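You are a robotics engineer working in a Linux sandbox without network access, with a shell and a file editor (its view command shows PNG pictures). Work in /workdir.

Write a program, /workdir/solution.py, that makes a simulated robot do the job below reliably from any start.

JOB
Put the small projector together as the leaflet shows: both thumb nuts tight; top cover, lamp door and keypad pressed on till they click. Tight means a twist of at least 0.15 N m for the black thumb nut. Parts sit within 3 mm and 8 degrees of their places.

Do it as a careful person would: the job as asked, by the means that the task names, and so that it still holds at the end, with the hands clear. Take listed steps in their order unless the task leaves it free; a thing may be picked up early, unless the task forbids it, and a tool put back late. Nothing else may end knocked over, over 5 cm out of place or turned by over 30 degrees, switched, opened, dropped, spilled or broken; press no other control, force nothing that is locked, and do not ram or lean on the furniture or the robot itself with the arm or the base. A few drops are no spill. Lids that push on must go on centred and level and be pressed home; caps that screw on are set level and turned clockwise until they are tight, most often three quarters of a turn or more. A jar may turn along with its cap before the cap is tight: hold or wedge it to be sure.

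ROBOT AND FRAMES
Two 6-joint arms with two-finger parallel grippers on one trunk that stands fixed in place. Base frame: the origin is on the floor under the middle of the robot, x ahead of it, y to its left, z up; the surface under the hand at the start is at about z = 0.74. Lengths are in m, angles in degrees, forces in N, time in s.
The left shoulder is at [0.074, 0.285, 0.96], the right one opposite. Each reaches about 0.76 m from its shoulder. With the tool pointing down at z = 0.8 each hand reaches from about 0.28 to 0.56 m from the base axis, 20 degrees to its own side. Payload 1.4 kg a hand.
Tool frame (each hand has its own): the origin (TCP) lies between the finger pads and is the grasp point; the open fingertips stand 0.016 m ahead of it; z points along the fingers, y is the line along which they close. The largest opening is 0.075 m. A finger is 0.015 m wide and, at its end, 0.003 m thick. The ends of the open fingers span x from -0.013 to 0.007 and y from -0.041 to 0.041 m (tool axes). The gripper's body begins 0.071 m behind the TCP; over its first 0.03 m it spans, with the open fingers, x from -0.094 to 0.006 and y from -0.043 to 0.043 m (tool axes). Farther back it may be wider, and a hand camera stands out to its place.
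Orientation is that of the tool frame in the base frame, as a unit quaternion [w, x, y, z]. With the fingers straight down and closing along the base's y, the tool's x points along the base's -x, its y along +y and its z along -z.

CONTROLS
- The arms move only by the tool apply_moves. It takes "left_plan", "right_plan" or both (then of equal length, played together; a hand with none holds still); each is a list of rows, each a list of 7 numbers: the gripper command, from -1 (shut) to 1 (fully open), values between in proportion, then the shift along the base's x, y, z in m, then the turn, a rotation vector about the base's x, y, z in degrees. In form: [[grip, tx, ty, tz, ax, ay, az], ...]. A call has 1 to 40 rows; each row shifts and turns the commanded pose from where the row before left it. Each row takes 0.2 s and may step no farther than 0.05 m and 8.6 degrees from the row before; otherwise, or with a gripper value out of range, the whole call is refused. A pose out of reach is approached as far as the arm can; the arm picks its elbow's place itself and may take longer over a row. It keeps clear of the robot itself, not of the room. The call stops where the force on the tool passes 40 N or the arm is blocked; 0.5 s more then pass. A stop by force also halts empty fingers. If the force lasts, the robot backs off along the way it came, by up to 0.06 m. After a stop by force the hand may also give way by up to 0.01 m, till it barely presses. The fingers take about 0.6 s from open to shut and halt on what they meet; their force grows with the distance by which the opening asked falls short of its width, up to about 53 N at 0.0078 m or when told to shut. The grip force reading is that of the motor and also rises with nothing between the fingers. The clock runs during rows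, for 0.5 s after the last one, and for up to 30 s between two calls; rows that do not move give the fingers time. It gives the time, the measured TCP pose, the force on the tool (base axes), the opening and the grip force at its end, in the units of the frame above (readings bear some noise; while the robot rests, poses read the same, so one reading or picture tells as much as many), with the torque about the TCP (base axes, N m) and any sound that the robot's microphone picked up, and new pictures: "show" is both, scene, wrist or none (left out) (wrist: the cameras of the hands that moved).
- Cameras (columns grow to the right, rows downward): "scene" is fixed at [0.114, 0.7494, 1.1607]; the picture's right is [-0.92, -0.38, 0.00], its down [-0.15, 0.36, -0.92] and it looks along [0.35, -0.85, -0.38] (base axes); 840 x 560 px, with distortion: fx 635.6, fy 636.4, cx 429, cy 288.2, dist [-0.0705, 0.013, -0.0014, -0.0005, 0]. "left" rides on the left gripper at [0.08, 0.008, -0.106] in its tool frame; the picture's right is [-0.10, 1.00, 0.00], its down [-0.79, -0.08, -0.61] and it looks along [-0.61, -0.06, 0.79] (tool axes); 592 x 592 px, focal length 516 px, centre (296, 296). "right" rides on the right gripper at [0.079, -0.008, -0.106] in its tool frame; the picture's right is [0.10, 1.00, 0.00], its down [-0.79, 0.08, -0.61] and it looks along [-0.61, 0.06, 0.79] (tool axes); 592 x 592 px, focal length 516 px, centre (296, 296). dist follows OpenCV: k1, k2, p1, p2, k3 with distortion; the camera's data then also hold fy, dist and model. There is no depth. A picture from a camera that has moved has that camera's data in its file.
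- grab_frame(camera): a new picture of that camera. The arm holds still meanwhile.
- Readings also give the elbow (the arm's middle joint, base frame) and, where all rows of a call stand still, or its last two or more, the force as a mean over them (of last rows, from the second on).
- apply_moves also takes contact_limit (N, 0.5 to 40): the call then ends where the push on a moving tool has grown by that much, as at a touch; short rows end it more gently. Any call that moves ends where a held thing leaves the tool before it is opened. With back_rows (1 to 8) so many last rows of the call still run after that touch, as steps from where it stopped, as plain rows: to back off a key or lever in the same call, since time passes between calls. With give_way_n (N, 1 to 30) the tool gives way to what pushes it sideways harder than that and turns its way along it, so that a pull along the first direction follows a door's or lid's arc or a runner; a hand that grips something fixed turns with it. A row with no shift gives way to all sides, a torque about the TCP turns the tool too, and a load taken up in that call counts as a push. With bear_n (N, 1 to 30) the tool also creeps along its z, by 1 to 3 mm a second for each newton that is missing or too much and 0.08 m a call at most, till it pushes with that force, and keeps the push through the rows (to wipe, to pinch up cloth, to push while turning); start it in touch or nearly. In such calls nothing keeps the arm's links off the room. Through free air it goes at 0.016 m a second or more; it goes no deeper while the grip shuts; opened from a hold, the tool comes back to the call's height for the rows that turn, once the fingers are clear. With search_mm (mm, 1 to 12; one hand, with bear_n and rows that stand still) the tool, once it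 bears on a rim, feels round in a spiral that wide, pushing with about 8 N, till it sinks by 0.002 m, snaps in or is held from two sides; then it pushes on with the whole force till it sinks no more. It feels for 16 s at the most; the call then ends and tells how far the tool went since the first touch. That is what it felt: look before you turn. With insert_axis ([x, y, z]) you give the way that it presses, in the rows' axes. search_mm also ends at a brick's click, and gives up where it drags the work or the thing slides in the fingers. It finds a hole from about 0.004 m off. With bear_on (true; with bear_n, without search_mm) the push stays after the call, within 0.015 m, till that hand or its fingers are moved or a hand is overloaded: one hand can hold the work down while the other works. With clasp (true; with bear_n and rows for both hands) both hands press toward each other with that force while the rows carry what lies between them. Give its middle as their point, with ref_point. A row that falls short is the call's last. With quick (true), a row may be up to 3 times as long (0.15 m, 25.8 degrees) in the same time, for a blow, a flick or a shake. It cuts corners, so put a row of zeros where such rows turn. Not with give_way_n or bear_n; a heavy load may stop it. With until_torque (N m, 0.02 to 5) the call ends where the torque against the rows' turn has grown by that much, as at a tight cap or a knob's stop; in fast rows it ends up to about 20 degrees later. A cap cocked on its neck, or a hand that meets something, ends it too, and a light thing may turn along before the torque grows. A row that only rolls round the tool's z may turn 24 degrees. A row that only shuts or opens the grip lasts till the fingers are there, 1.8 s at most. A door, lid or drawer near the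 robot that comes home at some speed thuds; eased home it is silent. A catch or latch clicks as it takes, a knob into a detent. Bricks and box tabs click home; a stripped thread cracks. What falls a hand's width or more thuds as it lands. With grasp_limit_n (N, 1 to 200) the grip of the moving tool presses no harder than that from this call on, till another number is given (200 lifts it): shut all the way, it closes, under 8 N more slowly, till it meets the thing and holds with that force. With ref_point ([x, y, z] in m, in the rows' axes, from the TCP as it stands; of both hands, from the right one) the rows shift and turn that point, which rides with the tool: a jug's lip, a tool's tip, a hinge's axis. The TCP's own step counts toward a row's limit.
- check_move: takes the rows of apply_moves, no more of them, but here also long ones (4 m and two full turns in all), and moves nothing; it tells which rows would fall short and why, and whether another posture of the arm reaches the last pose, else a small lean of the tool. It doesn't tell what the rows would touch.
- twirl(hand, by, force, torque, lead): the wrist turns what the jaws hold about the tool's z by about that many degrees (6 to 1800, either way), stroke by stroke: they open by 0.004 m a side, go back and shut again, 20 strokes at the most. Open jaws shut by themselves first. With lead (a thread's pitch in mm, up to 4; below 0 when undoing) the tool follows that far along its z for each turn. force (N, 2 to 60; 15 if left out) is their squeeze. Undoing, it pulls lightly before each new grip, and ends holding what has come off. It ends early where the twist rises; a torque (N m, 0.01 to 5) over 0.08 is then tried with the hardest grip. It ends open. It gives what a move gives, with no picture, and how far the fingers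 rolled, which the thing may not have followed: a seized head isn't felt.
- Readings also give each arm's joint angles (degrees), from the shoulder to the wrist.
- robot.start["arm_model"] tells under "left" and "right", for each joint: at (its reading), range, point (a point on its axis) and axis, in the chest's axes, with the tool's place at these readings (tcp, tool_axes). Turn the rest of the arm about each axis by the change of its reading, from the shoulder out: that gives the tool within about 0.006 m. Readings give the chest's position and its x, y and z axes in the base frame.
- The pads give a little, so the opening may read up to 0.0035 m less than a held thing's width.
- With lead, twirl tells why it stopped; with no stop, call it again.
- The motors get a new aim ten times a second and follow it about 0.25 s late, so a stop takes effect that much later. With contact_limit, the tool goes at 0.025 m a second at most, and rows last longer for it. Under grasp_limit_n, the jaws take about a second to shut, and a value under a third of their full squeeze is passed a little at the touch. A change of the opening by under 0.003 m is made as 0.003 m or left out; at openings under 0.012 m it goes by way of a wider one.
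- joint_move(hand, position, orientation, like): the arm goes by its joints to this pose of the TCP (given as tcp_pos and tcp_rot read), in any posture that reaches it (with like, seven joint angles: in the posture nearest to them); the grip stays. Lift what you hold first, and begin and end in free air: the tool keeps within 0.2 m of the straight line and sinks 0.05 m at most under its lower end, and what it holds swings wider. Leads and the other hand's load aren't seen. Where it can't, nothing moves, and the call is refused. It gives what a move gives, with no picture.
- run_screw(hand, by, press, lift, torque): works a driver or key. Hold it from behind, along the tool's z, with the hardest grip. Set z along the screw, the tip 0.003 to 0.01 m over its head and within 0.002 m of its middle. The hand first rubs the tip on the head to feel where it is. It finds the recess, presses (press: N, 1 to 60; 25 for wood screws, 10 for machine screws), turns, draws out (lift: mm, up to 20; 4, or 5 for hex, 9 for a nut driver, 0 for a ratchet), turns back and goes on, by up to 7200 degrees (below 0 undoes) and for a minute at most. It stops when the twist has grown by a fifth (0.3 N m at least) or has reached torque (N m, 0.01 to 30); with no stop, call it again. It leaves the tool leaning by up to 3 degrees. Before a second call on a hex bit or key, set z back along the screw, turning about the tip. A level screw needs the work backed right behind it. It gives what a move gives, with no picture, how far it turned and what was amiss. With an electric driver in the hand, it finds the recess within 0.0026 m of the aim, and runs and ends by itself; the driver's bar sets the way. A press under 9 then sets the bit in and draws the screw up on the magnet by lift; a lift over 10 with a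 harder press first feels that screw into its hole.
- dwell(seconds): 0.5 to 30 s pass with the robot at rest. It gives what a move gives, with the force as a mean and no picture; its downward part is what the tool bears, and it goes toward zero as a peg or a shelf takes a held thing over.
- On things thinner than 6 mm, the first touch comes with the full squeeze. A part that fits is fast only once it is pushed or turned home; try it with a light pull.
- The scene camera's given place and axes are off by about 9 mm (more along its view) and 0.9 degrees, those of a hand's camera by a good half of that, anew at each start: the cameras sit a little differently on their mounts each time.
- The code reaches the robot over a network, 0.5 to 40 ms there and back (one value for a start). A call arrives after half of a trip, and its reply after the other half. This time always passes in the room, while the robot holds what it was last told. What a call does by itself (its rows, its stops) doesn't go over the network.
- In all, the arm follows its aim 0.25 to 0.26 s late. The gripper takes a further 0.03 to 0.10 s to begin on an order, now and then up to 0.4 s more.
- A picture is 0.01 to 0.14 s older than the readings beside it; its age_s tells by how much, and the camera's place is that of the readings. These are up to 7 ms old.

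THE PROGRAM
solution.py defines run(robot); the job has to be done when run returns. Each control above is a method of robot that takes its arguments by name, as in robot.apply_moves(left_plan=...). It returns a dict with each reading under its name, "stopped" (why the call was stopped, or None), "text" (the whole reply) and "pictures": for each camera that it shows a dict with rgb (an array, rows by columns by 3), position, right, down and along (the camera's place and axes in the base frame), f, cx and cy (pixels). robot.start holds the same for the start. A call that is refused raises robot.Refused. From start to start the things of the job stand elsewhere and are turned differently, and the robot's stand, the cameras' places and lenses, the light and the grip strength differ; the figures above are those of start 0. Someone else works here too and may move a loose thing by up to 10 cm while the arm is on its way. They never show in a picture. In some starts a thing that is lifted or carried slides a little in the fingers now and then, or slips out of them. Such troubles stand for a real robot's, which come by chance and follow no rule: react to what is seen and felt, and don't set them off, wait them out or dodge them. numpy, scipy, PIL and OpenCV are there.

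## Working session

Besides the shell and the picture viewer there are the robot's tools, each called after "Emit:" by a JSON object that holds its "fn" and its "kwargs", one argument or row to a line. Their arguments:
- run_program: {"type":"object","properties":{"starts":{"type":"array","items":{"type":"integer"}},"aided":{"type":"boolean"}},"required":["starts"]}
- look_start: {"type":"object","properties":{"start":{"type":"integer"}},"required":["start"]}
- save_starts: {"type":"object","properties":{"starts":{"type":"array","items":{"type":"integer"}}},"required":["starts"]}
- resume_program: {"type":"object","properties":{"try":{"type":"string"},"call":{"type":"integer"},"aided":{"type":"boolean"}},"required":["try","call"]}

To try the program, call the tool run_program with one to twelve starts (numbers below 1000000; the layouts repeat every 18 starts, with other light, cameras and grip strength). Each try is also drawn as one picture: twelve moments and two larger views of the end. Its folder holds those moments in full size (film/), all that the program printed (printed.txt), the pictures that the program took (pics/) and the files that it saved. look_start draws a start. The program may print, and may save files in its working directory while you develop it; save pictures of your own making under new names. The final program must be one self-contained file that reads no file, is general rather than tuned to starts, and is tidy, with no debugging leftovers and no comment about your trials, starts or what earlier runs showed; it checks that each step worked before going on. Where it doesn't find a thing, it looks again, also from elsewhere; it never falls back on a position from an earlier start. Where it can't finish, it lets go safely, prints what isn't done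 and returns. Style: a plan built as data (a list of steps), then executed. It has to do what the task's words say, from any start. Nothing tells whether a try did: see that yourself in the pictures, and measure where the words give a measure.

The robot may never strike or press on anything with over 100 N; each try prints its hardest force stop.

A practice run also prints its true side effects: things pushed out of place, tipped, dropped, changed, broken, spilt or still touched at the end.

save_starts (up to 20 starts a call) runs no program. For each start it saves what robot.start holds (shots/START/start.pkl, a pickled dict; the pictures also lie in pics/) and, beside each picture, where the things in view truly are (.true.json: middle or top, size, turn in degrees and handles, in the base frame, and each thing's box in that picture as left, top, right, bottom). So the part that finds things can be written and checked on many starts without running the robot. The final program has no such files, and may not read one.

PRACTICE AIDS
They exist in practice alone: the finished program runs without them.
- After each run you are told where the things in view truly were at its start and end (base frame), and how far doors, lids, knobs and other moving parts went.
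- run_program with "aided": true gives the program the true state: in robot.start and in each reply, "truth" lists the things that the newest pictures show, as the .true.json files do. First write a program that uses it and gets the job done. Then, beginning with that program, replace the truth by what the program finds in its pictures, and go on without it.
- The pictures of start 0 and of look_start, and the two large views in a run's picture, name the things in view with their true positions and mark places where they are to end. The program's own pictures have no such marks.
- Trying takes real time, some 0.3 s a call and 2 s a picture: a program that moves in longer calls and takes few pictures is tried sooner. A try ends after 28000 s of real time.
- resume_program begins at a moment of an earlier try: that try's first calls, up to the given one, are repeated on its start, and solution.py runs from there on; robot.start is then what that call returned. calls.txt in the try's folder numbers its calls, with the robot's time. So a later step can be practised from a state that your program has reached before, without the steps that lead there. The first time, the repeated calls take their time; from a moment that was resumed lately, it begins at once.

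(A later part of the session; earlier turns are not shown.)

```bash
cd /workdir && cat src/a_geom.py src/b_solids.py src/c_parts.py
```

```text
import collections
import copy
import functools
import itertools

import numpy as np
import cv2
from scipy.spatial.transform import Rotation


# ---------------------------------------------------------------- geometry

def turn(vector):
    """Rotation matrix of a rotation vector in degrees."""
    return cv2.Rodrigues(np.radians(np.asarray(vector, float)))[0]


def turn_of(matrix):
    """Rotation vector in degrees of a rotation matrix or a pose."""
    return Rotation.from_matrix(matrix[:3, :3]).as_rotvec(degrees=True)


def rx(a):
    c, s = np.cos(np.radians(a)), np.sin(np.radians(a))
    return np.array([[1, 0, 0], [0, c, -s], [0, s, c]])


def ry(a):
    c, s = np.cos(np.radians(a)), np.sin(np.radians(a))
    return np.array([[c, 0, s], [0, 1, 0], [-s, 0, c]])


def rz(a):
    c, s = np.cos(np.radians(a)), np.sin(np.radians(a))
    return np.array([[c, -s, 0], [s, c, 0], [0, 0, 1]])


def pose(p=(0, 0, 0), R=np.eye(3)):
    T = np.eye(4)
    T[:3, :3], T[:3, 3] = R, p
    return T


def flat(x, y, z, yaw=0.0):
    return pose((x, y, z), rz(yaw))


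def inv(T):
    return pose(-T[:3, :3].T @ T[:3, 3], T[:3, :3].T)


def carry(T, points):
    return np.asarray(points, float) @ T[:3, :3].T + T[:3, 3]


def shifted(T, by):
    return pose(T[:3, 3] + by, T[:3, :3])


def raised(T, by):
    return shifted(T, (0, 0, by))


def yaw_of(T):
    return np.degrees(np.arctan2(T[1, 0] - T[0, 1], T[0, 0] + T[1, 1]))


def lean_of(T):
    return np.degrees(np.arccos(np.clip(T[2, 2], -1, 1)))


def wrap(angle, period=360.0):
    return (angle + period / 2) % period - period / 2


def length(v):
    return float(np.linalg.norm(v))


def gap_between(A, B):
    """Distance and angle between two poses."""
    return length(A[:3, 3] - B[:3, 3]), length(turn_of(A[:3, :3] @ B[:3, :3].T))


def blend(A, B, t):
    R = turn(t * turn_of(B[:3, :3] @ A[:3, :3].T)) @ A[:3, :3]
    return pose(A[:3, 3] + t * (B[:3, 3] - A[:3, 3]), R)


# -------------------------------------------------------------- kinematics

SIDES = {"left": 1, "right": -1}
UPPER_ARM, FOREARM, FOREARM_RISE = 0.264, 0.245, 0.06
SHOULDER_OUT, WRIST_LINK, HAND_LENGTH, HAND_OFFSET = 0.02, 0.074, 0.1663, 0.044
JOINT_LOW = np.array([-148.0, -88, 2, -88, 2, -118])
JOINT_HIGH = np.array([173.0, 118, 175, 88, 178, 118])
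TOOL_IN_WRIST = np.array([[0.0, 0, 1], [0, 1, 0], [-1, 0, 0]])
DOWN = np.diag([-1.0, 1, -1])


def shoulder(side):
    return np.array([0.06, 0.3 * side, 0.96])


def posture_of(side, T):
    """A tool pose, or an array of them, as heading, wrist radius, wrist height, pitch, swing and roll."""
    x, y, z, p = np.moveaxis(T[..., :3, :], (-1, -2), (0, 1))
    w = [p[k] - HAND_LENGTH * z[k] - HAND_OFFSET * x[k] - shoulder(side)[k] for k in range(3)]
    heading = np.arctan2(w[1], w[0])
    c, s = np.cos(heading), np.sin(heading)
    pitch = np.arctan2(-z[2], c * z[0] + s * z[1])
    swing = np.arcsin(np.clip(c * z[1] - s * z[0], -1, 1))
    ahead, aside, cp, sp = c * y[0] + s * y[1], c * y[1] - s * y[0], np.cos(pitch), np.sin(pitch)
    roll = np.arctan2(sp * ahead + cp * y[2], np.cos(swing) * aside + np.sin(swing) * (sp * y[2] - cp * ahead))
    radius = np.hypot(w[0], w[1]) - SHOULDER_OUT - WRIST_LINK * cp
    return np.array([np.degrees(heading), radius, w[2] + WRIST_LINK * sp, *np.degrees([pitch, swing, roll])])


def pose_of(side, posture):
    heading, radius, height, pitch, swing, roll = posture
    R = rz(heading)
    p = shoulder(side) + R @ (radius + SHOULDER_OUT, 0, height)
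    R = R @ ry(pitch)
    p = p + R[:, 0] * WRIST_LINK
    R = R @ rz(swing) @ rx(roll)
    return pose(p + R @ (HAND_LENGTH, 0, -HAND_OFFSET), R @ TOOL_IN_WRIST)


def joints_of(side, T):
    return joints_at(side, posture_of(side, T))


def joints_at(side, posture):
    """Joint angles for a posture, with the arm straight where it is out of reach."""
    heading, radius, height, pitch, swing, roll = posture
    fore = np.hypot(FOREARM, FOREARM_RISE)
    cosine = np.clip((radius ** 2 + height ** 2 - UPPER_ARM ** 2 - fore ** 2) / (2 * UPPER_ARM * fore), -1, 1)
    bend = np.arccos(cosine)
    lift = np.degrees(np.arctan2(radius, height) - np.arctan2(fore * np.sin(bend), UPPER_ARM + fore * cosine))
    elbow = np.degrees(bend + np.arctan2(FOREARM_RISE, FOREARM))
    return np.array([-side * heading, lift, elbow, pitch - lift - elbow + 90, 90 + side * swing, -side * roll])


def tool_of(side, q):
    wrist = ry(q[1]) @ (0, 0, UPPER_ARM) + ry(q[1] + q[2] - 90) @ (FOREARM, 0, FOREARM_RISE)
    return pose_of(side, (-side * q[0], wrist[0], wrist[2], q[1] + q[2] + q[3] - 90,
                          side * (q[4] - 90), -side * q[5]))


# ------------------------------------------------------------ solid models

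class Solid:
    """A convex body between two rings of corners; given in mm, kept in m."""

    def __init__(self, first, second, colour, bevel=0.0, trust=1.0):
        first, second = np.asarray(first, float), np.asarray(second, float)
        n = len(first)
        self.corners = np.vstack([first, second]) / 1000
        sides = np.cross(np.roll(second, -1, 0) - first, np.roll(first, -1, 0) - second)
        ends = [np.cross(ring, np.roll(ring, -1, 0)).sum(0) for ring in (first, second)]
        normals = np.vstack([sides, ends])
        middles = np.vstack([(first + np.roll(second, -1, 0)) / 2, first.mean(0), second.mean(0)])
        normals *= np.sign(np.sum(normals * (middles - self.corners.mean(0) * 1000), 1))[:, None]
        self.normals = normals / np.linalg.norm(normals, axis=1)[:, None]
        self.offsets = (self.corners @ self.normals.T).max(0)
        self.colour, self.bevel, self.trust = colour, bevel / 1000, trust
        after = [(i + 1) % n for i in range(n)]
        self.edges = [(i + n * k, after[i] + n * k, i, n + k, False) for k in (0, 1) for i in range(n)]
        self.edges += [(after[i], after[i] + n, i, after[i], n > 8) for i in range(n)]

    def moved(self, T):
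        other = copy.copy(self)
        other.corners, other.normals = carry(T, self.corners), self.normals @ T[:3, :3].T
        other.offsets = (other.corners @ other.normals.T).max(0)
        return other


def span_of(value):
    return sorted(value) if np.ndim(value) else (-value, value)


def prism(outline, span, colour, axis=2, bevel=0.0, trust=1.0):
    return Solid(*(np.insert(np.asarray(outline, float), axis, end, 1) for end in span_of(span)), colour, bevel, trust)


def rectangle(x, y, z):
    (x0, x1), (y0, y1) = span_of(x), span_of(y)
    return [(x0, y0, z), (x1, y0, z), (x1, y1, z), (x0, y1, z)]


def box(x, y, z, colour, bevel=0.0, trust=1.0):
    return Solid(*(rectangle(x, y, end) for end in span_of(z)), colour, bevel, trust)


def rod(centre, radius, span, colour, axis=2, bevel=0.0, trust=1.0, n=20):
    angles = np.arange(n) * 2 * np.pi / n
    radius = radius * 2 / (1 + np.cos(np.pi / n))
    return prism(np.c_[np.cos(angles), np.sin(angles)] * radius + centre, span, colour, axis, bevel, trust)


class Shape:
    """A thing made of solids, with points along its edges."""

    def __init__(self, solids, spacing=1.2):
        self.solids = solids
        corners = np.vstack([s.corners for s in solids])
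        self.low, self.high = corners.min(0), corners.max(0)
        self.corners = corners
        self.starts = np.cumsum([0] + [len(s.corners) for s in solids])[:-1]
        self.first_face = np.cumsum([0] + [len(s.normals) for s in solids])
        self.normals = np.vstack([s.normals for s in solids])
        self.colours = np.vstack([np.tile(s.colour, (len(s.normals), 1)) for s in solids]).astype(float)
        self.owner = np.repeat(np.arange(len(solids)), np.diff(self.first_face))
        rows = []
        for index, s in enumerate(solids):
            for a, b, f, g, smooth in s.edges if s.trust else ():
                along = s.corners[b] - s.corners[a]
                size = length(along) * 1000
                if size < 0.3:
                    continue
                n = max(1, int(size / spacing))
                for t in (np.arange(n) + 0.5) / n:
                    rows.append([*(s.corners[a] + t * along), *(along / length(along)), *s.normals[f],
                                 *s.normals[g], smooth, s.bevel, s.trust, index])
        self.edge_points = np.array(rows).reshape(-1, 16)

    def cast(self, T, rays, depth):
        """Faces that rays (x/z, y/z) of a camera meet nearer than depth, which is updated."""
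        faces = np.full(len(rays), -1)
        seen = carry(T, self.corners)
        if seen[:, 2].max() < 0.01:
            return faces
        spots = seen[:, :2] / np.maximum(seen[:, 2:], 1e-3)
        low, high = np.minimum.reduceat(spots, self.starts), np.maximum.reduceat(spots, self.starts)
        near = np.flatnonzero(np.all((rays >= low.min(0)) & (rays <= high.max(0)), 1))
        if not len(near):
            return faces
        u, v = rays[near].T
        ways, eye = np.c_[u, v, np.ones(len(u))] @ T[:3, :3], inv(T)[:3, 3]
        for index, s in enumerate(self.solids):
            (u0, v0), (u1, v1) = low[index], high[index]
            k = np.flatnonzero((u >= u0) & (u <= u1) & (v >= v0) & (v <= v1))
            if not len(k):
                continue
            slope = s.normals @ ways[k].T + 1e-12
            t = (s.offsets - s.normals @ eye)[:, None] / slope
            entry = np.where(slope < 0, t, -np.inf)
            face, enter = entry.argmax(0), entry.max(0)
            hit = (enter < np.where(slope > 0, t, np.inf).min(0)) & (enter > 0) & (enter < depth[near[k]])
            depth[near[k[hit]]] = enter[hit]
            faces[near[k[hit]]] = self.first_face[index] + face[hit]
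        return faces



# ---------------------------------------------- the parts and the gripper (mm)

BOTH = (1, -1)
BLACK, WHITE, FINGER_GREY = (36, 38, 41), (208, 214, 222), (62, 63, 68)
CASE_GREY, HOLDER_GREY = (172, 175, 182), (168, 172, 175)
FEET, FLOOR, BOSS, RIM, POST_TOP, STUD_TOP = 5.0, 8.0, 14.0, 23.8, 31.0, 48.0
BOARD_LEVEL, NUT_LEVEL, COVER_HEIGHT = 38.0, 39.6, 43.0
STUDS = [(-31, 36), (72, 36)]
WALLS = [(105, (72, 75)), ((-105, 14), (-75, -72)), ((56, 105), (-75, -72)), ((-105, -102), 75), ((102, 105), 75)]

# bay: middle, half size of the label, its colour, half size of the part, height of the brackets
BAYS = {
    "wheel": ((-8, -28), (5.5, 16), (55, 58, 60), (4, 22), 12),
    "optics": ((35, -28), (22, 8), (112, 114, 118), (28, 23), 5),
    "fan": ((-88, -30), (8, 19), (50, 52, 54), (7.5, 25), 12),
    "lamp": ((-46, -34), (17, 8), (215, 115, 70), (23, 23), 5),
    "blower": ((-66, 28), (17, 8), (70, 92, 158), (23, 23), 5),
    "ballast": ((-60, 63), (22, 4), (135, 55, 55), (28, 2.5), 12),
    "mains": ((20, 36), (34, 8), (165, 137, 75), (40, 25), 5),
    "filter": ((88, -28), (6.5, 19), (215, 218, 214), (5, 25), 12),
    "speaker": ((90, 36), (7.5, 12), (95, 77, 62), (6, 18), 12),
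}
SLOTS = {"fan": -84, "speaker": -42, "wheel": 0, "ballast": 42, "filter": 84}


def brackets(middle, half, span, colour, trust):
    """Four corner brackets round a part; those of a slim part join into two clips."""
    (x, y), a, b = middle, half[0] + 0.45, half[1] + 0.45
    leg_x, leg_y = (a, 4) if a < 10 else (4, b) if b < 10 else (7, 7)
    solids = []
    for s in BOTH:
        for t in BOTH:
            solids += [box((x + s * a, x + s * (a + 2.9)), (y + t * (b - leg_y), y + t * (b + 2.9)), span, colour, 0.6, trust),
                       box((x + s * (a - leg_x), x + s * (a + 2.9)), (y + t * b, y + t * (b + 2.9)), span, colour, 0.6, trust)]
    return solids


def case_solids(parts=0):
    """The case; its floor gets less light the more parts it holds."""
    dim, wall = lambda colour: np.multiply(colour, 1 - 0.05 * parts), (FEET + 1, RIM)
    solids = [box(105, 75, (FEET, FLOOR - 0.1), CASE_GREY, trust=0), box(102, 72, (FEET + 1, FLOOR), dim(CASE_GREY), trust=0)]
    solids += [box(x, y, wall, CASE_GREY, 0.5) for x, y in WALLS]
    solids += [box((s * 95, s * 102), (t * 65, t * 72), (FEET + 1, POST_TOP), CASE_GREY, 1.4, 0.5) for s in BOTH for t in BOTH]
    for (x, y), (a, b), colour, half, height in BAYS.values():
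        solids.append(box((x - a, x + a), (y - b, y + b), (FLOOR, FLOOR + 0.1), dim(colour)))
        solids += brackets((x, y), half, (FLOOR, FLOOR + height), dim(CASE_GREY) * 0.93, 0.7 - 0.03 * parts)
    for stud in STUDS:
        solids += [rod(stud, 4.2, (FLOOR, BOSS), dim(CASE_GREY), trust=0.3),
                   rod(stud, 2.4, (FLOOR, STUD_TOP), (190, 192, 195), bevel=0.8, trust=0.3, n=10)]
    return solids


def cover_solids():
    top = (COVER_HEIGHT - 3, COVER_HEIGHT)
    strips = [(104.6, (-74.6, -58)), ((-104.6, -72), (-58, -10)), ((-20, 104.6), (-58, -10)), (104.6, (-10, 22)),
              ((-104.6, 8), (22, 48)), ((52, 104.6), (22, 48)), (104.6, (48, 74.6))]
    return ([box(x, y, top, WHITE) for x, y in strips] + [box(x, y, (0, top[0]), WHITE, 0.3) for x, y in WALLS]
            + [box((14, 56), (-75, -72), (24, top[0]), WHITE, 0.3)])


def holder_solids():
    solids = [box(38, 105, (2.7, FLOOR), HOLDER_GREY, 0.5)]
    for name, y in SLOTS.items():
        solids += brackets((0, y), sorted(BAYS[name][3], reverse=True), (FLOOR, 16), HOLDER_GREY, 0.3)
    return solids


def leaflet_solids():
    """The leaflet leans back on its stand by 30 degrees."""
    return [Solid(*(rectangle((z * 0.577, z * 0.577 + 5), 220, z) for z in (low, low + 26)), (235, 235, 235), trust=0)
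            for low in range(0, 260, 26)]


def wheel_solids():
    solids = [box(22, 4, (0, 46), BLACK, 0.4), rod((0, 25), 6, 4.2, (185, 188, 188), 1, trust=0.4)]
    for k, colour in enumerate([(95, 95, 195), (80, 160, 100), (190, 95, 95)] * 2):
        arc = np.radians(60 * k + np.arange(0, 61, 15))
        for s in BOTH:
            sector = [(0, 25), *np.c_[-s * 17 * np.cos(arc), 25 + 17 * np.sin(arc)]]
            solids.append(prism(sector, (s * 3.5, s * 4.1), colour, 1, trust=0.4))
    return solids


def optics_solids():
    solids = [box(28, 23, (0, 34), (116, 122, 130), 0.6), box(20, (-2.7, 21.3), (34, 43), (110, 116, 121), trust=0.2)]
    solids += [rod((0, 19), radius, span, colour, 1, bevel) for radius, span, colour, bevel in (
        (13, (-23, -35), BLACK, 0), (15, (-35, -44.5), (50, 54, 58), 0), (16.4, (-44.5, -60.4), (54, 58, 63), 1))]
    return solids + [rod((s * 22, -16), 2.8, (34, 35), (165, 170, 175), trust=0.2, n=10) for s in BOTH]


def mains_solids():
    solids = [box(40, 25, (0, 2), (135, 115, 72), 0.2), box(13.7, 5.3, (2, 22.5), (48, 50, 48), 0.3),
              box(10.8, 13, (2, 21.3), (165, 148, 62), 1.8, 0.5)]
    for s in BOTH:
        solids += [rod((s * 27, s * 11), 6.7, (2, 20), (58, 66, 100), bevel=0.5),
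                   rod((s * 27, s * 11), 5.7, (19, 20.1), (155, 166, 175), trust=0.5),
                   box((s * 19, s * 35), (-s * 7, -s * 17), (2, 16.8), (120, 124, 126), trust=0.3)]
    return solids


def video_solids():
    solids = [box(60, 22, (0, 1.6), (60, 112, 78), 0.1), box(12, 11.7, (1.6, 16), (24, 27, 27))]
    for s in BOTH:
        solids += [box((s * 18.5, s * 31.5), (s * 3.5, s * 16.5), (1.6, 4), (40, 43, 43)),
                   box((s * 18, s * 36), (-s * 12, -s * 18), (1.6, 7), (185, 190, 172), 0.4, 0.3),
                   rod((s * 51.5, 0), 2.8, (1, 1.65), (50, 72, 90), trust=0.3)]
    return solids


def keypad_solids():
    solids = [box(24.5, 15.5, (4.7, 11), (38, 41, 46), 1.4), box(21.5, 12.5, (0, 4.7), (12, 16, 22)),
              rod((0, 0), 5, (10, 12), (48, 88, 160))]
    return solids + [box((s * 11, s * 21), (t * 3, t * 11), (10, 12), (122, 128, 138), 0.1) for s in BOTH for t in BOTH]


class Kind:
    """A kind of thing: its title, its model, and how many turns about z leave it looking the same."""

    def __init__(self, title, solids, symmetry):
        self.title, self.shape, self.symmetry = title, Shape(solids, 0.8 if len(solids) < 12 else 1.2), symmetry
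        self.size = self.shape.high - self.shape.low
        self.middle = (self.shape.high + self.shape.low) / 2


ROUND = 24
KINDS = {
    "case": Kind("bottom case", case_solids(), 1),
    "cover": Kind("top cover", cover_solids(), 1),
    "holder": Kind("module holder", holder_solids(), 1),
    "leaflet": Kind("leaflet", leaflet_solids(), 1),
    "wheel": Kind("colour wheel", wheel_solids(), 2),
    "optics": Kind("optical unit", optics_solids(), 1),
    "fan": Kind("exhaust fan", [box(25, 7.5, (0, 50), (30, 33, 37), 0.4),
                                rod((0, 25), 8, (0, -7.6), (165, 175, 180), 1, trust=0.1)], 1),
    "lamp": Kind("lamp", [box(23, 23, (0, 35), BLACK, 0.4), box(4, 17, (35, 48), (145, 76, 46), 1),
                          rod((0, 18.6), 14.4, 23.3, (103, 150, 200), 0), box(15, 23.3, (9, 29), (108, 116, 120), trust=0)], 2),
    "ballast": Kind("ballast card", [box(28, 2.5, (0, 36), (128, 60, 60), 0.4), box(4.2, 6, (9, 32), (145, 150, 162), 0.5, 0.5)]
                    + [box((s * 6.5, s * 20), 6.1, (8.4, 28), (150, 125, 58), 0.6) for s in BOTH], 2),
    "blower": Kind("blower", [box(23, 23, (0, 15.8), (57, 79, 128), 0.5), rod((0, 0), 19, (15, 16), (64, 69, 75)),
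                              rod((0, 0), 9.1, (15, 17), (180, 188, 195))], 4),
    "mains": Kind("mains board", mains_solids(), 2),
    "filter": Kind("filter", [box(25, 5, (0, 42), WHITE, 0.4), box(20.7, 5.1, (4, 37.8), (140, 143, 135))], 2),
    "speaker": Kind("loudspeaker", [box(18, 6, (0, 30), (84, 73, 70), 0.5), rod((0, 15.5), 12.1, 6.2, BLACK, 1)], 2),
    "spacer": Kind("spacer", [rod((0, 0), 6, (0, 24), (210, 218, 222)), rod((0, 0), 2.85, (23, 24.05), (113, 115, 115))], ROUND),
    "video": Kind("video board", video_solids(), 2),
    "nut": Kind("thumb nut", [rod((0, 0), 11.4, (8.4, 18), (36, 39, 43)), rod((0, 0), 7.4, (0, 8.4), (12, 15, 19)),
                              rod((0, 0), 2.6, (17, 18.05), (7, 7, 8))], ROUND),
    "keypad": Kind("keypad", keypad_solids(), 2),
    "door": Kind("lamp door", [box(28.5, 26.5, (6, 8.2), (150, 156, 166), 0.35), box(15.2, 3.4, (8.2, 19), (150, 156, 166), 1, 0.5),
                               box(25.5, 23.5, (0, 6), (50, 58, 68), trust=0.3)], 2),
}


class Seat:
    """A part's place: what takes it, its pose there, and from what height (mm) on it is guided."""

    def __init__(self, host, spot, z, yaw, entry, depth=0.0):
        self.host, self.S = host, flat(spot[0] / 1000, spot[1] / 1000, z / 1000, yaw)
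        self.entry, self.depth, self.shallow = entry / 1000, depth / 1000, entry - depth < 4.5 or host == "cover"
        self.in_case = raised(self.S, RIM / 1000 * (host == "cover"))


SEATS = {name: Seat("case", bay[0], FLOOR, 90 * (bay[3][0] < 10), bay[4]) for name, bay in BAYS.items()}
SEATS.update({f"spacer {k}": Seat("case", stud, BOSS, 0, STUD_TOP - BOSS, 12) for k, stud in enumerate(STUDS, 1)})
SEATS["video"] = Seat("case", np.mean(STUDS, 0), BOARD_LEVEL, 0, STUD_TOP - BOARD_LEVEL)
SEATS.update({f"nut {k}": Seat("case", stud, NUT_LEVEL, 0, STUD_TOP - NUT_LEVEL, 5.6) for k, stud in enumerate(STUDS, 1)})
SEATS["cover"] = Seat("case", (0, 0), RIM, 0, POST_TOP - RIM)
SEATS["keypad"] = Seat("cover", (30, 35), COVER_HEIGHT - 4.7, 0, 4.7)
SEATS["door"] = Seat("cover", (-46, -34), COVER_HEIGHT - 6, 0, 6)

# z, x from, x to, and the y of a finger's inner and outer side beyond half the opening
FINGER_SECTIONS = [(16, -5, 7, 0, 2.5), (0, -18.7, 7.4, 0.5, 5.3), (-12.5, -29.4, 7.7, 0.9, 7.4),
                   (-30, -44, 8.1, 2, 14.1), (-45.6, -64, 8.5, 3, 20.1), (-64.4, -97, 9, 4.2, 26)]


def gripper_shape(opening, margin=0.0):
    """The fingers and their rail in the tool's frame; with a margin they only serve to hide things."""
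    half = opening * 500
    solids = [box((-100, 17), 70, (-80, -68), FINGER_GREY, trust=0)]
    for s in BOTH:
        rings = [rectangle((x0 - margin, x1 + margin), (s * (half + y0 - margin), s * (half + y1 + margin)), z + margin)
                 for z, x0, x1, y0, y1 in FINGER_SECTIONS]
        solids += [Solid(rings[k], rings[k + 1], FINGER_GREY, trust=float(k < 3 and not margin)) for k in range(5)]
    return Shape(solids, 0.6)
```

```bash
cd /workdir && cut -c1-250 runs/026_start14/trace.txt | tail -35; cat src/j_job.py src/k_run.py
```

```text
 756.6     closed 0.0 43.6
 756.6   TROUBLE the mains board is not where it was
 756.6   RECOVER mains
 756.6   FORGET mains
 758.4       ! apply_moves {} {'right hand out of reach, approached as far as the arm can': 'row 1 (row 1: the arm is stretched; short by 0.0 m and 3.0 degrees)'}
 758.4   TROUBLE row 1 (row 1: the arm is stretched; short by 0.0 m and 3.0 degrees)
 758.4   RECOVER None
 760.8   FIND case ['mains']
 765.2     scan#49 right spacer 1:1.8 holder:2.5 mains:1.9 | missing 0
 765.2   PICK mains right at [ 760.1 -152.4] tilt 56 w 13 
 774.1     see#50 mains 0.68/862 d1.6,0.1
 779.9     settled [-0.3 -0.9 -1.8 -0.1  0.2 -0.3] 6s
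 781.6     descended [-5.4 -2.9 -9.  -0.5  1.9 -0.5]
 783.0     closed 12.7 27.1
 783.8     see#51 mains 0.40/687 d0.9,0.3
 783.8   SET mains [448.   0.] -75 lean 0
 793.0     see#52 mains 0.50/531 d0.3,0.2 | cover 0.31/142 d1.9,0.1 REJ | door 0.86/302 d3.7,0.3 | speaker 0.62/223 d1.4,0.1 | spacer 2 0.65/38 d0.1,0.3
 796.4     settled [ 0.  -0.5 -0.5  0.2  0.2 -0.1] 3s
 797.5     descended [ 1.   0.1 -0.9  0.1  0.1 -0.3]
 801.1     see#53 cover 0.24/236 d0.7,0.1 REJ | video 1.00/28 d0.8,0.1 | mains 0.82/206 d4.5,0.1 | door 0.77/288 d0.1,0.0 | keypad 0.77/25 d0.0,0.0 | speaker 0.65/268 d0.2,0.0
 801.1   PICK mains right at [444.7   3.1] tilt -10 w 26 
 807.8     see#54 mains 0.88/900 d1.9,0.1 | speaker 0.89/238 d1.6,0.1
 811.0     settled [-0.2 -0.4 -0.2  0.   0.1  0.1] 3s
 812.8     descended [-0.4  1.   0.6  0.2  0.1  0.1]
 814.1     closed 25.5 28.0
 814.9     see#55 mains 0.84/714 d1.4,0.4
 814.9   INSERT mains right tilt -10
 821.6     see#56 mains 0.77/727 d0.1,0.1 | case 0.98/383 d1.9,0.1
 826.5     settled [ 0.5 -0.4  0.3  0.1 -0.1 -0.4] 5s
 826.5     see#57 mains 0.83/705 d0.1,0.1 | case 0.93/264 d0.8,0.1
 834.5     settled [ 0.   1.2 -0.9  0.   0.3  0.3] 8s
 836.2     felt True [ 0.4 -2.  -0.3 -0.  -0.1  0. ] [2.7, -1.4, 5.7] z 774.9
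 841.4     see#58 case 0.92/517 d1.5,0.1 | mains 0.81/877 d1.2,0.3
 841.4     seated [-0.4  0.3  1.   0.2 -0.2  0.1]
 841.4 STEP 99 take the hands clear call 336


# ---------------------------------------------------------------- the job

SQUEEZE = {"case": 50, "cover": 50, "keypad": 45, "door": 45}
ON_BENCH = np.array([1, 1, 0.2, 0.2, 0.2, 1])
TAKEN = np.array([1.2, 0.5, 1.2, 0.6, 0.8, 0.6])
LET_GO = np.array([1.2, 1.2, 2, 2, 2, 1.5])
IDLE, STIFF, TIGHT, PITCH = 0.08, 0.1, 0.18, 0.0008
OFFSETS = [rz(137.5 * k)[:, 0] * 0.00055 * max(0, k - 1) ** 0.5 for k in range(22)]
CLICKING = ("cover", "keypad", "door")
SEATED = np.array([0.3, 0.3, 0.3, 0.3, 0.3, 0.6])


class Job(Scout):
    """What the robot can do with the things on its bench."""

    def __init__(self, robot):
        super().__init__(robot)
        self.shunned, self.case_goal = [], None

    # ---- handling

    def pick(self, arm, thing, grip, start):
        """Takes a thing, whose pose the grip sees as start, and lifts it."""
        self.use(arm)
        self.world.put_turned(thing, min(copies(thing.sort, thing.T), key=lambda T: gap_between(T, start)[1]))
        way = grip.approach
        goal = lambda: thing.T @ way.G
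        arm.grip = FULL_OPENING
        arm.travel(arm.above(goal(), FULL_OPENING, 0.016))
        self.world.loosen(thing, ON_BENCH * (1, 1, 0, 0, 0, 1))
        if not self.see(arm, thing):
            self.shunned.append(goal())
            raise Lost(thing)
        spare = way.clearance(arm.relief(thing), thing.T)
        if not spare or not np.isfinite(strain(arm, goal())):
            raise Trouble(f"no room to grip the {thing.kind.title}")
        arm.grip = way.opening(max(TIGHT_ROOM, (TIGHT_ROOM + spare / 1000) / 2))
        reach = carry(thing.T, thing.shape.corners)[:, 2].max() - carry(goal(), FINGERTIP)[2]
        arm.settle(raised(goal(), min(reach, 0.016) + 0.008), 1.0, 4)
        arm.descend(goal())
        arm.set_grip(0.0, grasp_limit_n=SQUEEZE.get(thing.sort, 30))
        width, leeway = arm.opening + 0.0008, min(0.004, grip.width * 0.6)
        if not grip.width - leeway < width < way.width + leeway:
            self.shunned.append(goal())
            raise Lost(thing)
        hold = grip if way is grip else Grip(blend(grip.G, way.G, np.clip((width - grip.width) / (way.width - grip.width), 0, 1)), width)
        moved = inv(arm.T) @ goal()
        between = pose((moved[0, 3], 0, moved[2, 3]), ry(turn_of(moved)[1]))
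        self.world.put(thing, arm.T @ between @ inv(hold.G), TAKEN * (1 if way is grip else (3, 3, 3, 8, 2, 8)), arm.eye)
        arm.held, arm.hold, thing.fitted = thing, hold, False
        arm.go(arm.above(arm.T, spare=0.012 + 0.016 * (thing.sort in LARGE)), pace=0.4)

    def check_hold(self, arm):
        if arm.opening < 0.0012:
            raise Lost(arm.held)

    def holding(self, thing):
        return next((arm for arm in self.arms.values() if arm.held is thing), None)

    def let_go(self, arm, T, spreads, host=None):
        """Opens as far as there is room, rises, and looks at the thing, which is taken to be at T."""
        thing, grip = arm.held, Grip(inv(arm.held.local), arm.opening + 0.0005)
        spare = grip.clearance(arm.relief(), T)
        arm.set_grip(grip.opening(TIGHT_ROOM + max(0, spare - 2) / 2000))
        self.world.put(thing, T, spreads, host)
        arm.held = None
        self.withdraw(arm)
        return self.see(arm, thing)

    def withdraw(self, arm):
        """Straight up out of the work, and only then wide open."""
        arm.go(arm.above(arm.T, FULL_OPENING, 0.012), pace=0.4)
        arm.set_grip(FULL_OPENING)

    def set_down(self, arm, T):
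        thing = arm.held
        goal = lambda height: raised(T, height) @ inv(thing.local)
        arm.travel(arm.above(goal(0), spare=0.02))
        self.check_hold(arm)
        self.see(arm)
        arm.settle(goal(0.012), 3.0, 3)
        arm.descend(goal(-0.0005), 0.1)
        if arm.miss(goal(0))[2] < -6:
            self.bench.block(self.bench.covered([(thing.shape, T)]))
            raise Trouble(f"the {thing.kind.title} does not come down to the bench")
        thing.hops += 1
        if not self.let_go(arm, at_rest(thing.sort, thing.T), ON_BENCH * (2, 2, 1, 1, 1, 2)):
            raise Lost(thing)

    def put_away(self, arm):
        """Sets what an arm holds on a free spot nearby."""
        thing = arm.held
        self.use(arm)
        room = self.bench.room(scene_of(self.world.known(thing)))
        spots, margins = spots_for(thing.sort, room, self.bench, stance_of(thing.sort, thing.T))
        costs = bench_cost(arm, spots @ inv(thing.local)) + 5 * np.linalg.norm(spots[..., :3, 3] - arm.T[:3, 3], axis=-1)
        costs += np.where(margins > 0.008, 0.05 / np.maximum(margins, 0.008), np.inf)
        if not np.isfinite(costs.min(initial=np.inf)):
            raise Trouble(f"there is no room for the {thing.kind.title}")
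        self.set_down(arm, spots[np.unravel_index(costs.argmin(), costs.shape)])

    def rake(self, thing):
        """Draws a thing that no grip reaches to a better place, with the shut fingertips on its top."""
        arm, G, shift = best_rake(self, thing)
        self.use(arm)
        arm.grip = FULL_OPENING
        arm.travel(arm.above(thing.T @ G, FULL_OPENING))
        if not self.see(arm, thing):
            raise Lost(thing)
        T, arm.grip = thing.T @ G, 0.0
        arm.settle(raised(T, 0.01), 2.0, 2)
        self.world.loosen(thing, ON_BENCH * (3, 3, 0, 0, 0, 8))
        arm.move([arm.aim_for(shifted(T, shift * share), push) for share, push in ((0, 0), (0, 4), (1, 4), (1, 0))], pace=0.08)
        thing.local = shifted(thing.T, (arm.T - T)[:3, 3] * (1, 1, 0))
        self.withdraw(arm)
        if not self.see(arm, thing):
            raise Lost(thing)

    def lower(self, arm, at):
        """Lets the held part down till it bears lightly on whatever is under it."""
        seat = SEATS[arm.held.name]
        arm.move([arm.aim_for(at(seat.entry - 0.002)), arm.aim_for(at(max(seat.depth, seat.entry - 0.005)), 3)], pace=0.08)

    def lift_off(self, arm, at, look=True):
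        arm.go(raised(arm.T, 0.006 + max(0.0, (at(SEATS[arm.held.name].entry) - arm.T)[2, 3])), pace=0.1)
        self.check_hold(arm)
        if look:
            self.see(arm)

    def feel_rim(self, arm, goal, S):
        """Sets the held part on the rim beside its place; returns the height that the arm reads there."""
        thing, seat = arm.held, SEATS[arm.held.name]
        beside = lambda height: goal(height) @ flat(0, 0.0045, 0)
        arm.settle(beside(seat.entry + 0.005), 1.0, 2)
        self.lower(arm, beside)
        level = arm.read[2, 3]
        self.world.touches(thing, self.world[seat.host], raised(S, seat.entry - 0.0007), 4.5)
        self.lift_off(arm, goal)
        return level

    def feel_in(self, arm, goal, rim):
        """Lowers the held part onto the rim that guides it, which is felt or only seen; tells whether it went past."""
        self.lower(arm, goal)
        sunk = (goal(SEATS[arm.held.name].entry) - arm.T)[2, 3] > 0.0032 if rim is None else rim - arm.read[2, 3] > 0.0016
        return sunk and length((goal(0) - arm.T)[:2, 3]) < 0.0045

    def seek(self, arm, goal, S):
        """Tries spot after spot round its place till the held part sinks in; returns the way down there."""
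        thing, world = arm.held, self.world
        seat, host = SEATS[thing.name], world[SEATS[thing.name].host]
        rim = self.feel_rim(arm, goal, S) if seat.shallow else None
        arm.heard = ""
        for k, offset in enumerate(OFFSETS):
            aside = lambda height: shifted(goal(height), offset)
            arm.settle(aside(seat.entry + 0.003), *((0.6, 2) if k else (0.4, 5)))
            if self.feel_in(arm, aside, rim) or thing.sort == "cover":
                return aside
            if k % 6 == 0:
                world.flex(arm.eye)
                world.loosen(world["case"], ON_BENCH * (1, 1, 0, 0, 0, 0.5))
                self.see(arm, thing, host)
                world.touches(thing, host, raised(S, seat.entry), 2.5)
            self.lift_off(arm, goal, k % 3 == 0)
        raise Trouble(f"the {thing.kind.title} does not go in")

    def peek(self, arm, T):
        """A pose beside T from which the camera sees as much as it can of the case past what is held."""
        view, case = copy.copy(self.view), self.world["case"]

        def seen(P):
            view.camera, view.fingers = P @ inv(arm.eye.fingers), [(view.mask, P)]
            return Outline(view, case.shape, case.T, [(arm.held.shape, P @ arm.held.local)]).trust.sum()

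        beside = [arm.above(shifted(T, rz(angle)[:, 0] * far)) for angle in range(0, 360, 30) for far in (0.03, 0.06)]
        return max([T] + [P for P in beside if strain(arm, P) < 4], key=seen)

    def line_up(self, arm, S):
        """Brings the held part over its place; returns the tool's pose as a function of the part's height."""
        thing = arm.held
        seat = SEATS[thing.name]
        host, case = self.world[seat.host], self.world["case"]
        goal = lambda height: raised(host.T @ S, height) @ inv(thing.local)
        over = arm.above(goal(seat.entry), spare=0.014)
        arm.travel(self.peek(arm, over) if thing.sort == "cover" else over)
        self.check_hold(arm)
        self.world.loosen(case, ON_BENCH * (0.5, 0.5, 0, 0, 0, 0.3))
        if not self.see(arm, host):
            raise Lost(case)
        if thing.sort == "cover":
            arm.go(over, pace=0.4)
        arm.settle(goal(seat.entry + 0.006), 0.9, 3)
        self.see(arm)
        return goal

    def insert(self, arm, S):
        """Puts the held part into its place, which is S on its host, and lets go."""
        thing, world = arm.held, self.world
        seat = SEATS[thing.name]
        host, goal = world[seat.host], self.line_up(arm, S)
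        aside = self.seek(arm, goal, S)
        if not seat.shallow and thing.sort != "cover":
            arm.move([arm.aim_for(aside(seat.depth), 3)], pace=0.1)
        if thing.sort == "nut":
            G = inv(thing.local)
            at = lambda angle: raised(host.T @ S @ flat(0, 0, 0, -angle), seat.depth) @ G
            S = S @ flat(0, 0, 0, -self.stroke(arm, at, swing_of(arm, at(0))[1], [IDLE])[0])
            goal = lambda height: raised(host.T @ S, height) @ G
        arm.go(goal(max(seat.depth, (arm.T - goal(0))[2, 3])))
        world.loosen(world["case"], ON_BENCH * (1, 1, 0, 0, 0, 0.5))
        rest, catches = raised(S, seat.depth * seat.shallow), thing.sort in CLICKING
        if not self.let_go(arm, host.T @ rest, LET_GO * (1 + (thing.sort == "cover")), host):
            raise Lost(thing)
        thing.fast = catches and arm.clicked
        thing.fitted = thing.fast or self.is_seated(thing, rest)
        if thing.fitted and not catches:
            world.put(thing, host.T @ rest, SEATED, host)
            world["case"].facing = 2.0
            world["case"].shape = Shape(case_solids(min(12, sum(t.fitted for t in world.known()))))

    def stroke(self, arm, at, span, idle, squeeze=30):
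        """Turns a nut clockwise till it gets stiff, bearing down so that the case stays put.

        Tells how far it went and by how much the twist then is above the idle ones, to which it adds."""
        arm.set_grip(0.0, grasp_limit_n=squeeze)
        for first, last in itertools.pairwise(np.linspace(0, span, int(span / 75) + 2)):
            if abs(arm.opening - 0.0215) > 0.003:
                raise Trouble("the fingers lost the thumb nut")
            stopped = arm.play([arm.aim_for(at(angle), 6) for angle in np.linspace(first, last, 7)[1:]], pace=2)
            effort = (STIFF + TIGHT) / 2 if stopped else arm.torque - np.median(idle)
            if effort > STIFF:
                break
            idle.append(arm.torque)
        return wrap(yaw_of(at(0) @ inv(arm.T)) - 120) + 120, effort

    def is_seated(self, thing, rest):
        """Whether a part is seen in its place; one that is yet to be pressed home need only be near it."""
        middle, leeway = flat(*thing.kind.middle), 2 if thing.sort == "cover" else 1.5 if thing.sort in CLICKING else 1
        off = min((twist(thing.local @ middle, S @ middle) for S in copies(thing.sort, rest)), key=lambda off: abs(off[5]))
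        return (length(off[:2]) < 2 * leeway and off[2] < 0.5 + 2 * leeway ** 2 and length(off[3:5]) < 3 + leeway
                and (abs(off[5]) < 4 or thing.kind.symmetry == ROUND))

    def recover(self, lost=None):
        """After trouble: rises with what is held, or lets go of what is not, so that the work can go on."""
        arm = self.working
        if arm is not None and arm.held is not None and (arm.opening < 0.0012 or arm.grip > 0):
            lost, arm.held = arm.held, None
        if lost is not None:
            lost.forget()
        if arm is None:
            return
        if arm.held is not None:
            arm.draw_back()
            return
        if arm.grip == 0:
            arm.set_grip(max(0.0125, arm.opening + 2 * TIGHT_ROOM))
        self.withdraw(arm)

    # ---- the steps of the plan

    def hop(self, thing, goals, final, reserved=()):
        """Takes a thing up and sets it on a free spot, or holds it for a goal; returns the arm and that goal."""
        for arm in self.arms.values():
            if arm.held not in (None, thing):
                self.put_away(arm)
        self.find(thing)
        arm = self.holding(thing)
        if arm is None:
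            route = Route(self, thing, goals(), final, reserved)
            arm, grip, start, cost = route.first_grip(self.shunned)
            if arm is None or cost > 22 and thing.parent is None and thing.sort not in LARGE and thing.hops < 2:
                thing.hops += 0.5
                self.rake(thing)
                return None, None
            T = route.destination(arm, grip)[0]
            if thing.sort in LARGE and T is not None and T[2, 3] < BENCH + 0.001:
                self.check_spot(thing, T)
            self.pick(arm, thing, grip, start)
        self.use(arm)
        self.check_hold(arm)
        self.see(arm)
        distance, angle = gap_between(arm.hold.G, inv(thing.local))
        grip = arm.hold if distance < 0.003 + 0.004 * (thing.sort in LARGE) and angle < 5 else Grip(inv(thing.local), arm.hold.width)
        T, is_goal, _ = Route(self, thing, goals(), final, reserved).destination(arm, grip)
        if T is None:
            self.put_away(arm)
        elif not is_goal:
            self.set_down(arm, T)
        return arm, T if is_goal else None

    def place_case(self):
        """One move toward a place of the case where the hands can work in it; tells whether it is there."""
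        case = self.world["case"]
        self.find(case)
        if self.case_goal is None:
            self.case_goal = best_case_place(self)
            if gap_between(self.case_goal, case.T)[0] < 1e-6:
                return True
        T = self.case_goal
        for thing in self.world.known(case):
            if thing.name in SEATS and thing.sort != "cover" and (self.holding(thing) or in_the_way(thing, T, 0.015)):
                self.hop(thing, lambda: copies(thing.sort, T @ SEATS[thing.name].in_case),
                         lambda arm, tools: seat_cost(arm, thing.sort, tools), seated_scene(T, thing.name))
                return False
        self.case_goal = None
        arm, goal = self.hop(case, lambda: T[None], bench_cost)
        if goal is None:
            self.case_goal = T
        else:
            self.set_down(arm, goal)
        return False

    def fit(self, name):
        """One move of a part toward its place; tells whether it is there."""
        thing, seat = self.world[name], SEATS[name]
        host = self.world[seat.host]
        self.find(self.world["case"])
        arm, goal = self.hop(thing, lambda: copies(thing.sort, host.T @ seat.S),
                             lambda arm, tools: seat_cost(arm, thing.sort, tools))
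        if goal is not None:
            self.insert(arm, min(copies(thing.sort, seat.S), key=lambda S: gap_between(host.T @ S, goal)[1]))
        return thing.fitted

    def press(self, name):
        """Presses a part home with the shut fingertips; tells whether it has clicked."""
        thing, seat = self.world[name], SEATS[name]
        if not (thing.fitted and thing.known or self.fit(name)):
            return False
        grips = [upright_grip((0, 0, thing.shape.high[2] * 1000), yaw, tilt, 0, 0) for yaw in YAWS for tilt in (0, 10, 20, 30)]
        _, arm, G = min(((strain(arm, thing.T @ grip.G) + (tilt_of(grip.G) / 15) ** 2 + 0.5 * (arm is not self.working), arm, grip.G)
                         for arm in self.arms.values() for grip in grips), key=lambda option: option[0])
        self.use(arm)
        arm.travel(arm.above(thing.T @ G, spare=0.03))
        if not self.see(arm, thing):
            raise Lost(thing if self.see(arm, thing.parent) else self.world["case"])
        arm.grip = 0.0
        arm.settle(raised(thing.T @ G, 0.008), 1.5, 2)
        arm.heard = "snap" * thing.fast
        arm.push(thing.T @ G)
        self.withdraw(arm)
        thing.fitted = thing.fast = arm.clicked
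        self.world.loosen(self.world["case"], ON_BENCH * (1.5, 1.5, 0, 0, 0, 1))
        if thing.fast:
            self.world.put(thing, thing.parent.T @ seat.S, SEATED, thing.parent)
        else:
            self.world.loosen(thing, LET_GO)
        self.see(arm, thing)
        return thing.fast

    def tighten(self, name):
        """Runs a thumb nut down its stud, stroke by stroke, and tightens it; tells whether it is tight."""
        nut, case, seat = self.world[name], self.world["case"], SEATS[name]
        if not (nut.fitted and case.known or self.fit(name)):
            return False
        G, options = upright_grip(GRIPS["nut"][0][:3], 0, 0, 0, 0).G, []
        for arm in self.arms.values():
            for S in copies("nut", seat.S)[::2]:
                first, last = swing_of(arm, case.T @ S @ G)
                options.append((last - first + 40 * (arm is self.working), arm, S @ flat(0, 0, 0, -first), last - first))
        _, arm, S, span = max(options, key=lambda option: option[0])
        if span < 30:
            raise Trouble("no hand can turn at the stud")
        at = lambda angle: raised(case.T @ S @ flat(0, 0, 0, -angle), (nut.local - S)[2, 3]) @ G
        self.use(arm)
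        arm.grip, idle, stiff = 0.04, [IDLE], 0
        arm.travel(arm.above(at(0)))
        for _ in range(int(3400 / span) + 10):
            self.world.loosen(case, ON_BENCH * (1.5, 1.5, 0, 0, 0, 1))
            if not self.see(arm, case):
                raise Lost(case)
            arm.settle(at(0), 1.8, 3)
            angle, effort = self.stroke(arm, at, min(span, 25) if stiff else span, idle, min(46, 26 + 4 * max(1, stiff)))
            stiff = stiff + 1 if effort > STIFF else 0
            nut.fast = stiff > 1 and effort > TIGHT
            nut.local[2, 3] = max(seat.S[2, 3], nut.local[2, 3] - PITCH * angle / 360 - nut.fast)
            arm.move([arm.aim_for(at(angle)), 0.04])
            if nut.fast:
                self.withdraw(arm)
                return True
            arm.move([arm.aim_for(raised(at(back), 0.003)) for back in np.linspace(angle, 0, int(angle / 22) + 2)], pace=3)
        raise Trouble("the thumb nut does not get tight")

    def stand_clear(self):
        """Sets down whatever is still held and takes both hands away from the work."""
        for arm in self.arms.values():
            if arm.held is not None:
                self.put_away(arm)
        if self.working is not None:
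            self.park(self.working)
        return True


# ---------------------------------------------------------------- the plan

Step = collections.namedtuple("Step", "words action parts")
ATTEMPTS = 20

PLAN = [
    Step("find all the parts", Job.survey, ()),
    Step("set the bottom case where the hands can work in it", Job.place_case, ()),
    Step("fit the colour wheel", Job.fit, ("wheel",)),
    Step("fit the optical unit", Job.fit, ("optics",)),
    Step("fit the exhaust fan", Job.fit, ("fan",)),
    Step("fit the lamp", Job.fit, ("lamp",)),
    Step("fit the blower", Job.fit, ("blower",)),
    Step("fit the ballast card", Job.fit, ("ballast",)),
    Step("fit the mains board", Job.fit, ("mains",)),
    Step("fit the filter", Job.fit, ("filter",)),
    Step("fit the loudspeaker", Job.fit, ("speaker",)),
    Step("put on the first spacer", Job.fit, ("spacer 1",)),
    Step("put on the second spacer", Job.fit, ("spacer 2",)),
    Step("put on the video board", Job.fit, ("video",)),
    Step("put on the first thumb nut", Job.fit, ("nut 1",)),
    Step("tighten the first thumb nut", Job.tighten, ("nut 1",)),
    Step("put on the second thumb nut", Job.fit, ("nut 2",)),
    Step("tighten the second thumb nut", Job.tighten, ("nut 2",)),
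    Step("put on the top cover", Job.fit, ("cover",)),
    Step("press the top cover home", Job.press, ("cover",)),
    Step("put in the keypad", Job.fit, ("keypad",)),
    Step("press the keypad home", Job.press, ("keypad",)),
    Step("put on the lamp door", Job.fit, ("door",)),
    Step("press the lamp door home", Job.press, ("door",)),
]
LAST_STEP = Step("take the hands clear", Job.stand_clear, ())


def carry_out(job, step):
    """Works at a step till it is seen to be done; returns why it is not, if so."""
    job.shunned, why, trouble = [], "it did not come right", None
    for _ in range(ATTEMPTS):
        try:
            if trouble is not None:
                job.recover(getattr(trouble, "thing", None))
            trouble = None
            if step.action(job, *step.parts):
                return None
        except (Trouble, job.robot.Refused) as error:
            why, trouble = str(error), error
        except Impossible as error:
            return str(error)
    return why


def run(robot):
    job = Job(robot)
    for index, step in enumerate(PLAN):
        why = carry_out(job, step)
        if why:
            print(f"Could not {step.words}: {why}. Neither this nor the {len(PLAN) - index - 1} steps after it are done.")
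            break
    else:
        print("The projector is put together.")
    why = carry_out(job, LAST_STEP)
    if why:
        print(f"Could not {LAST_STEP.words}: {why}.")
```

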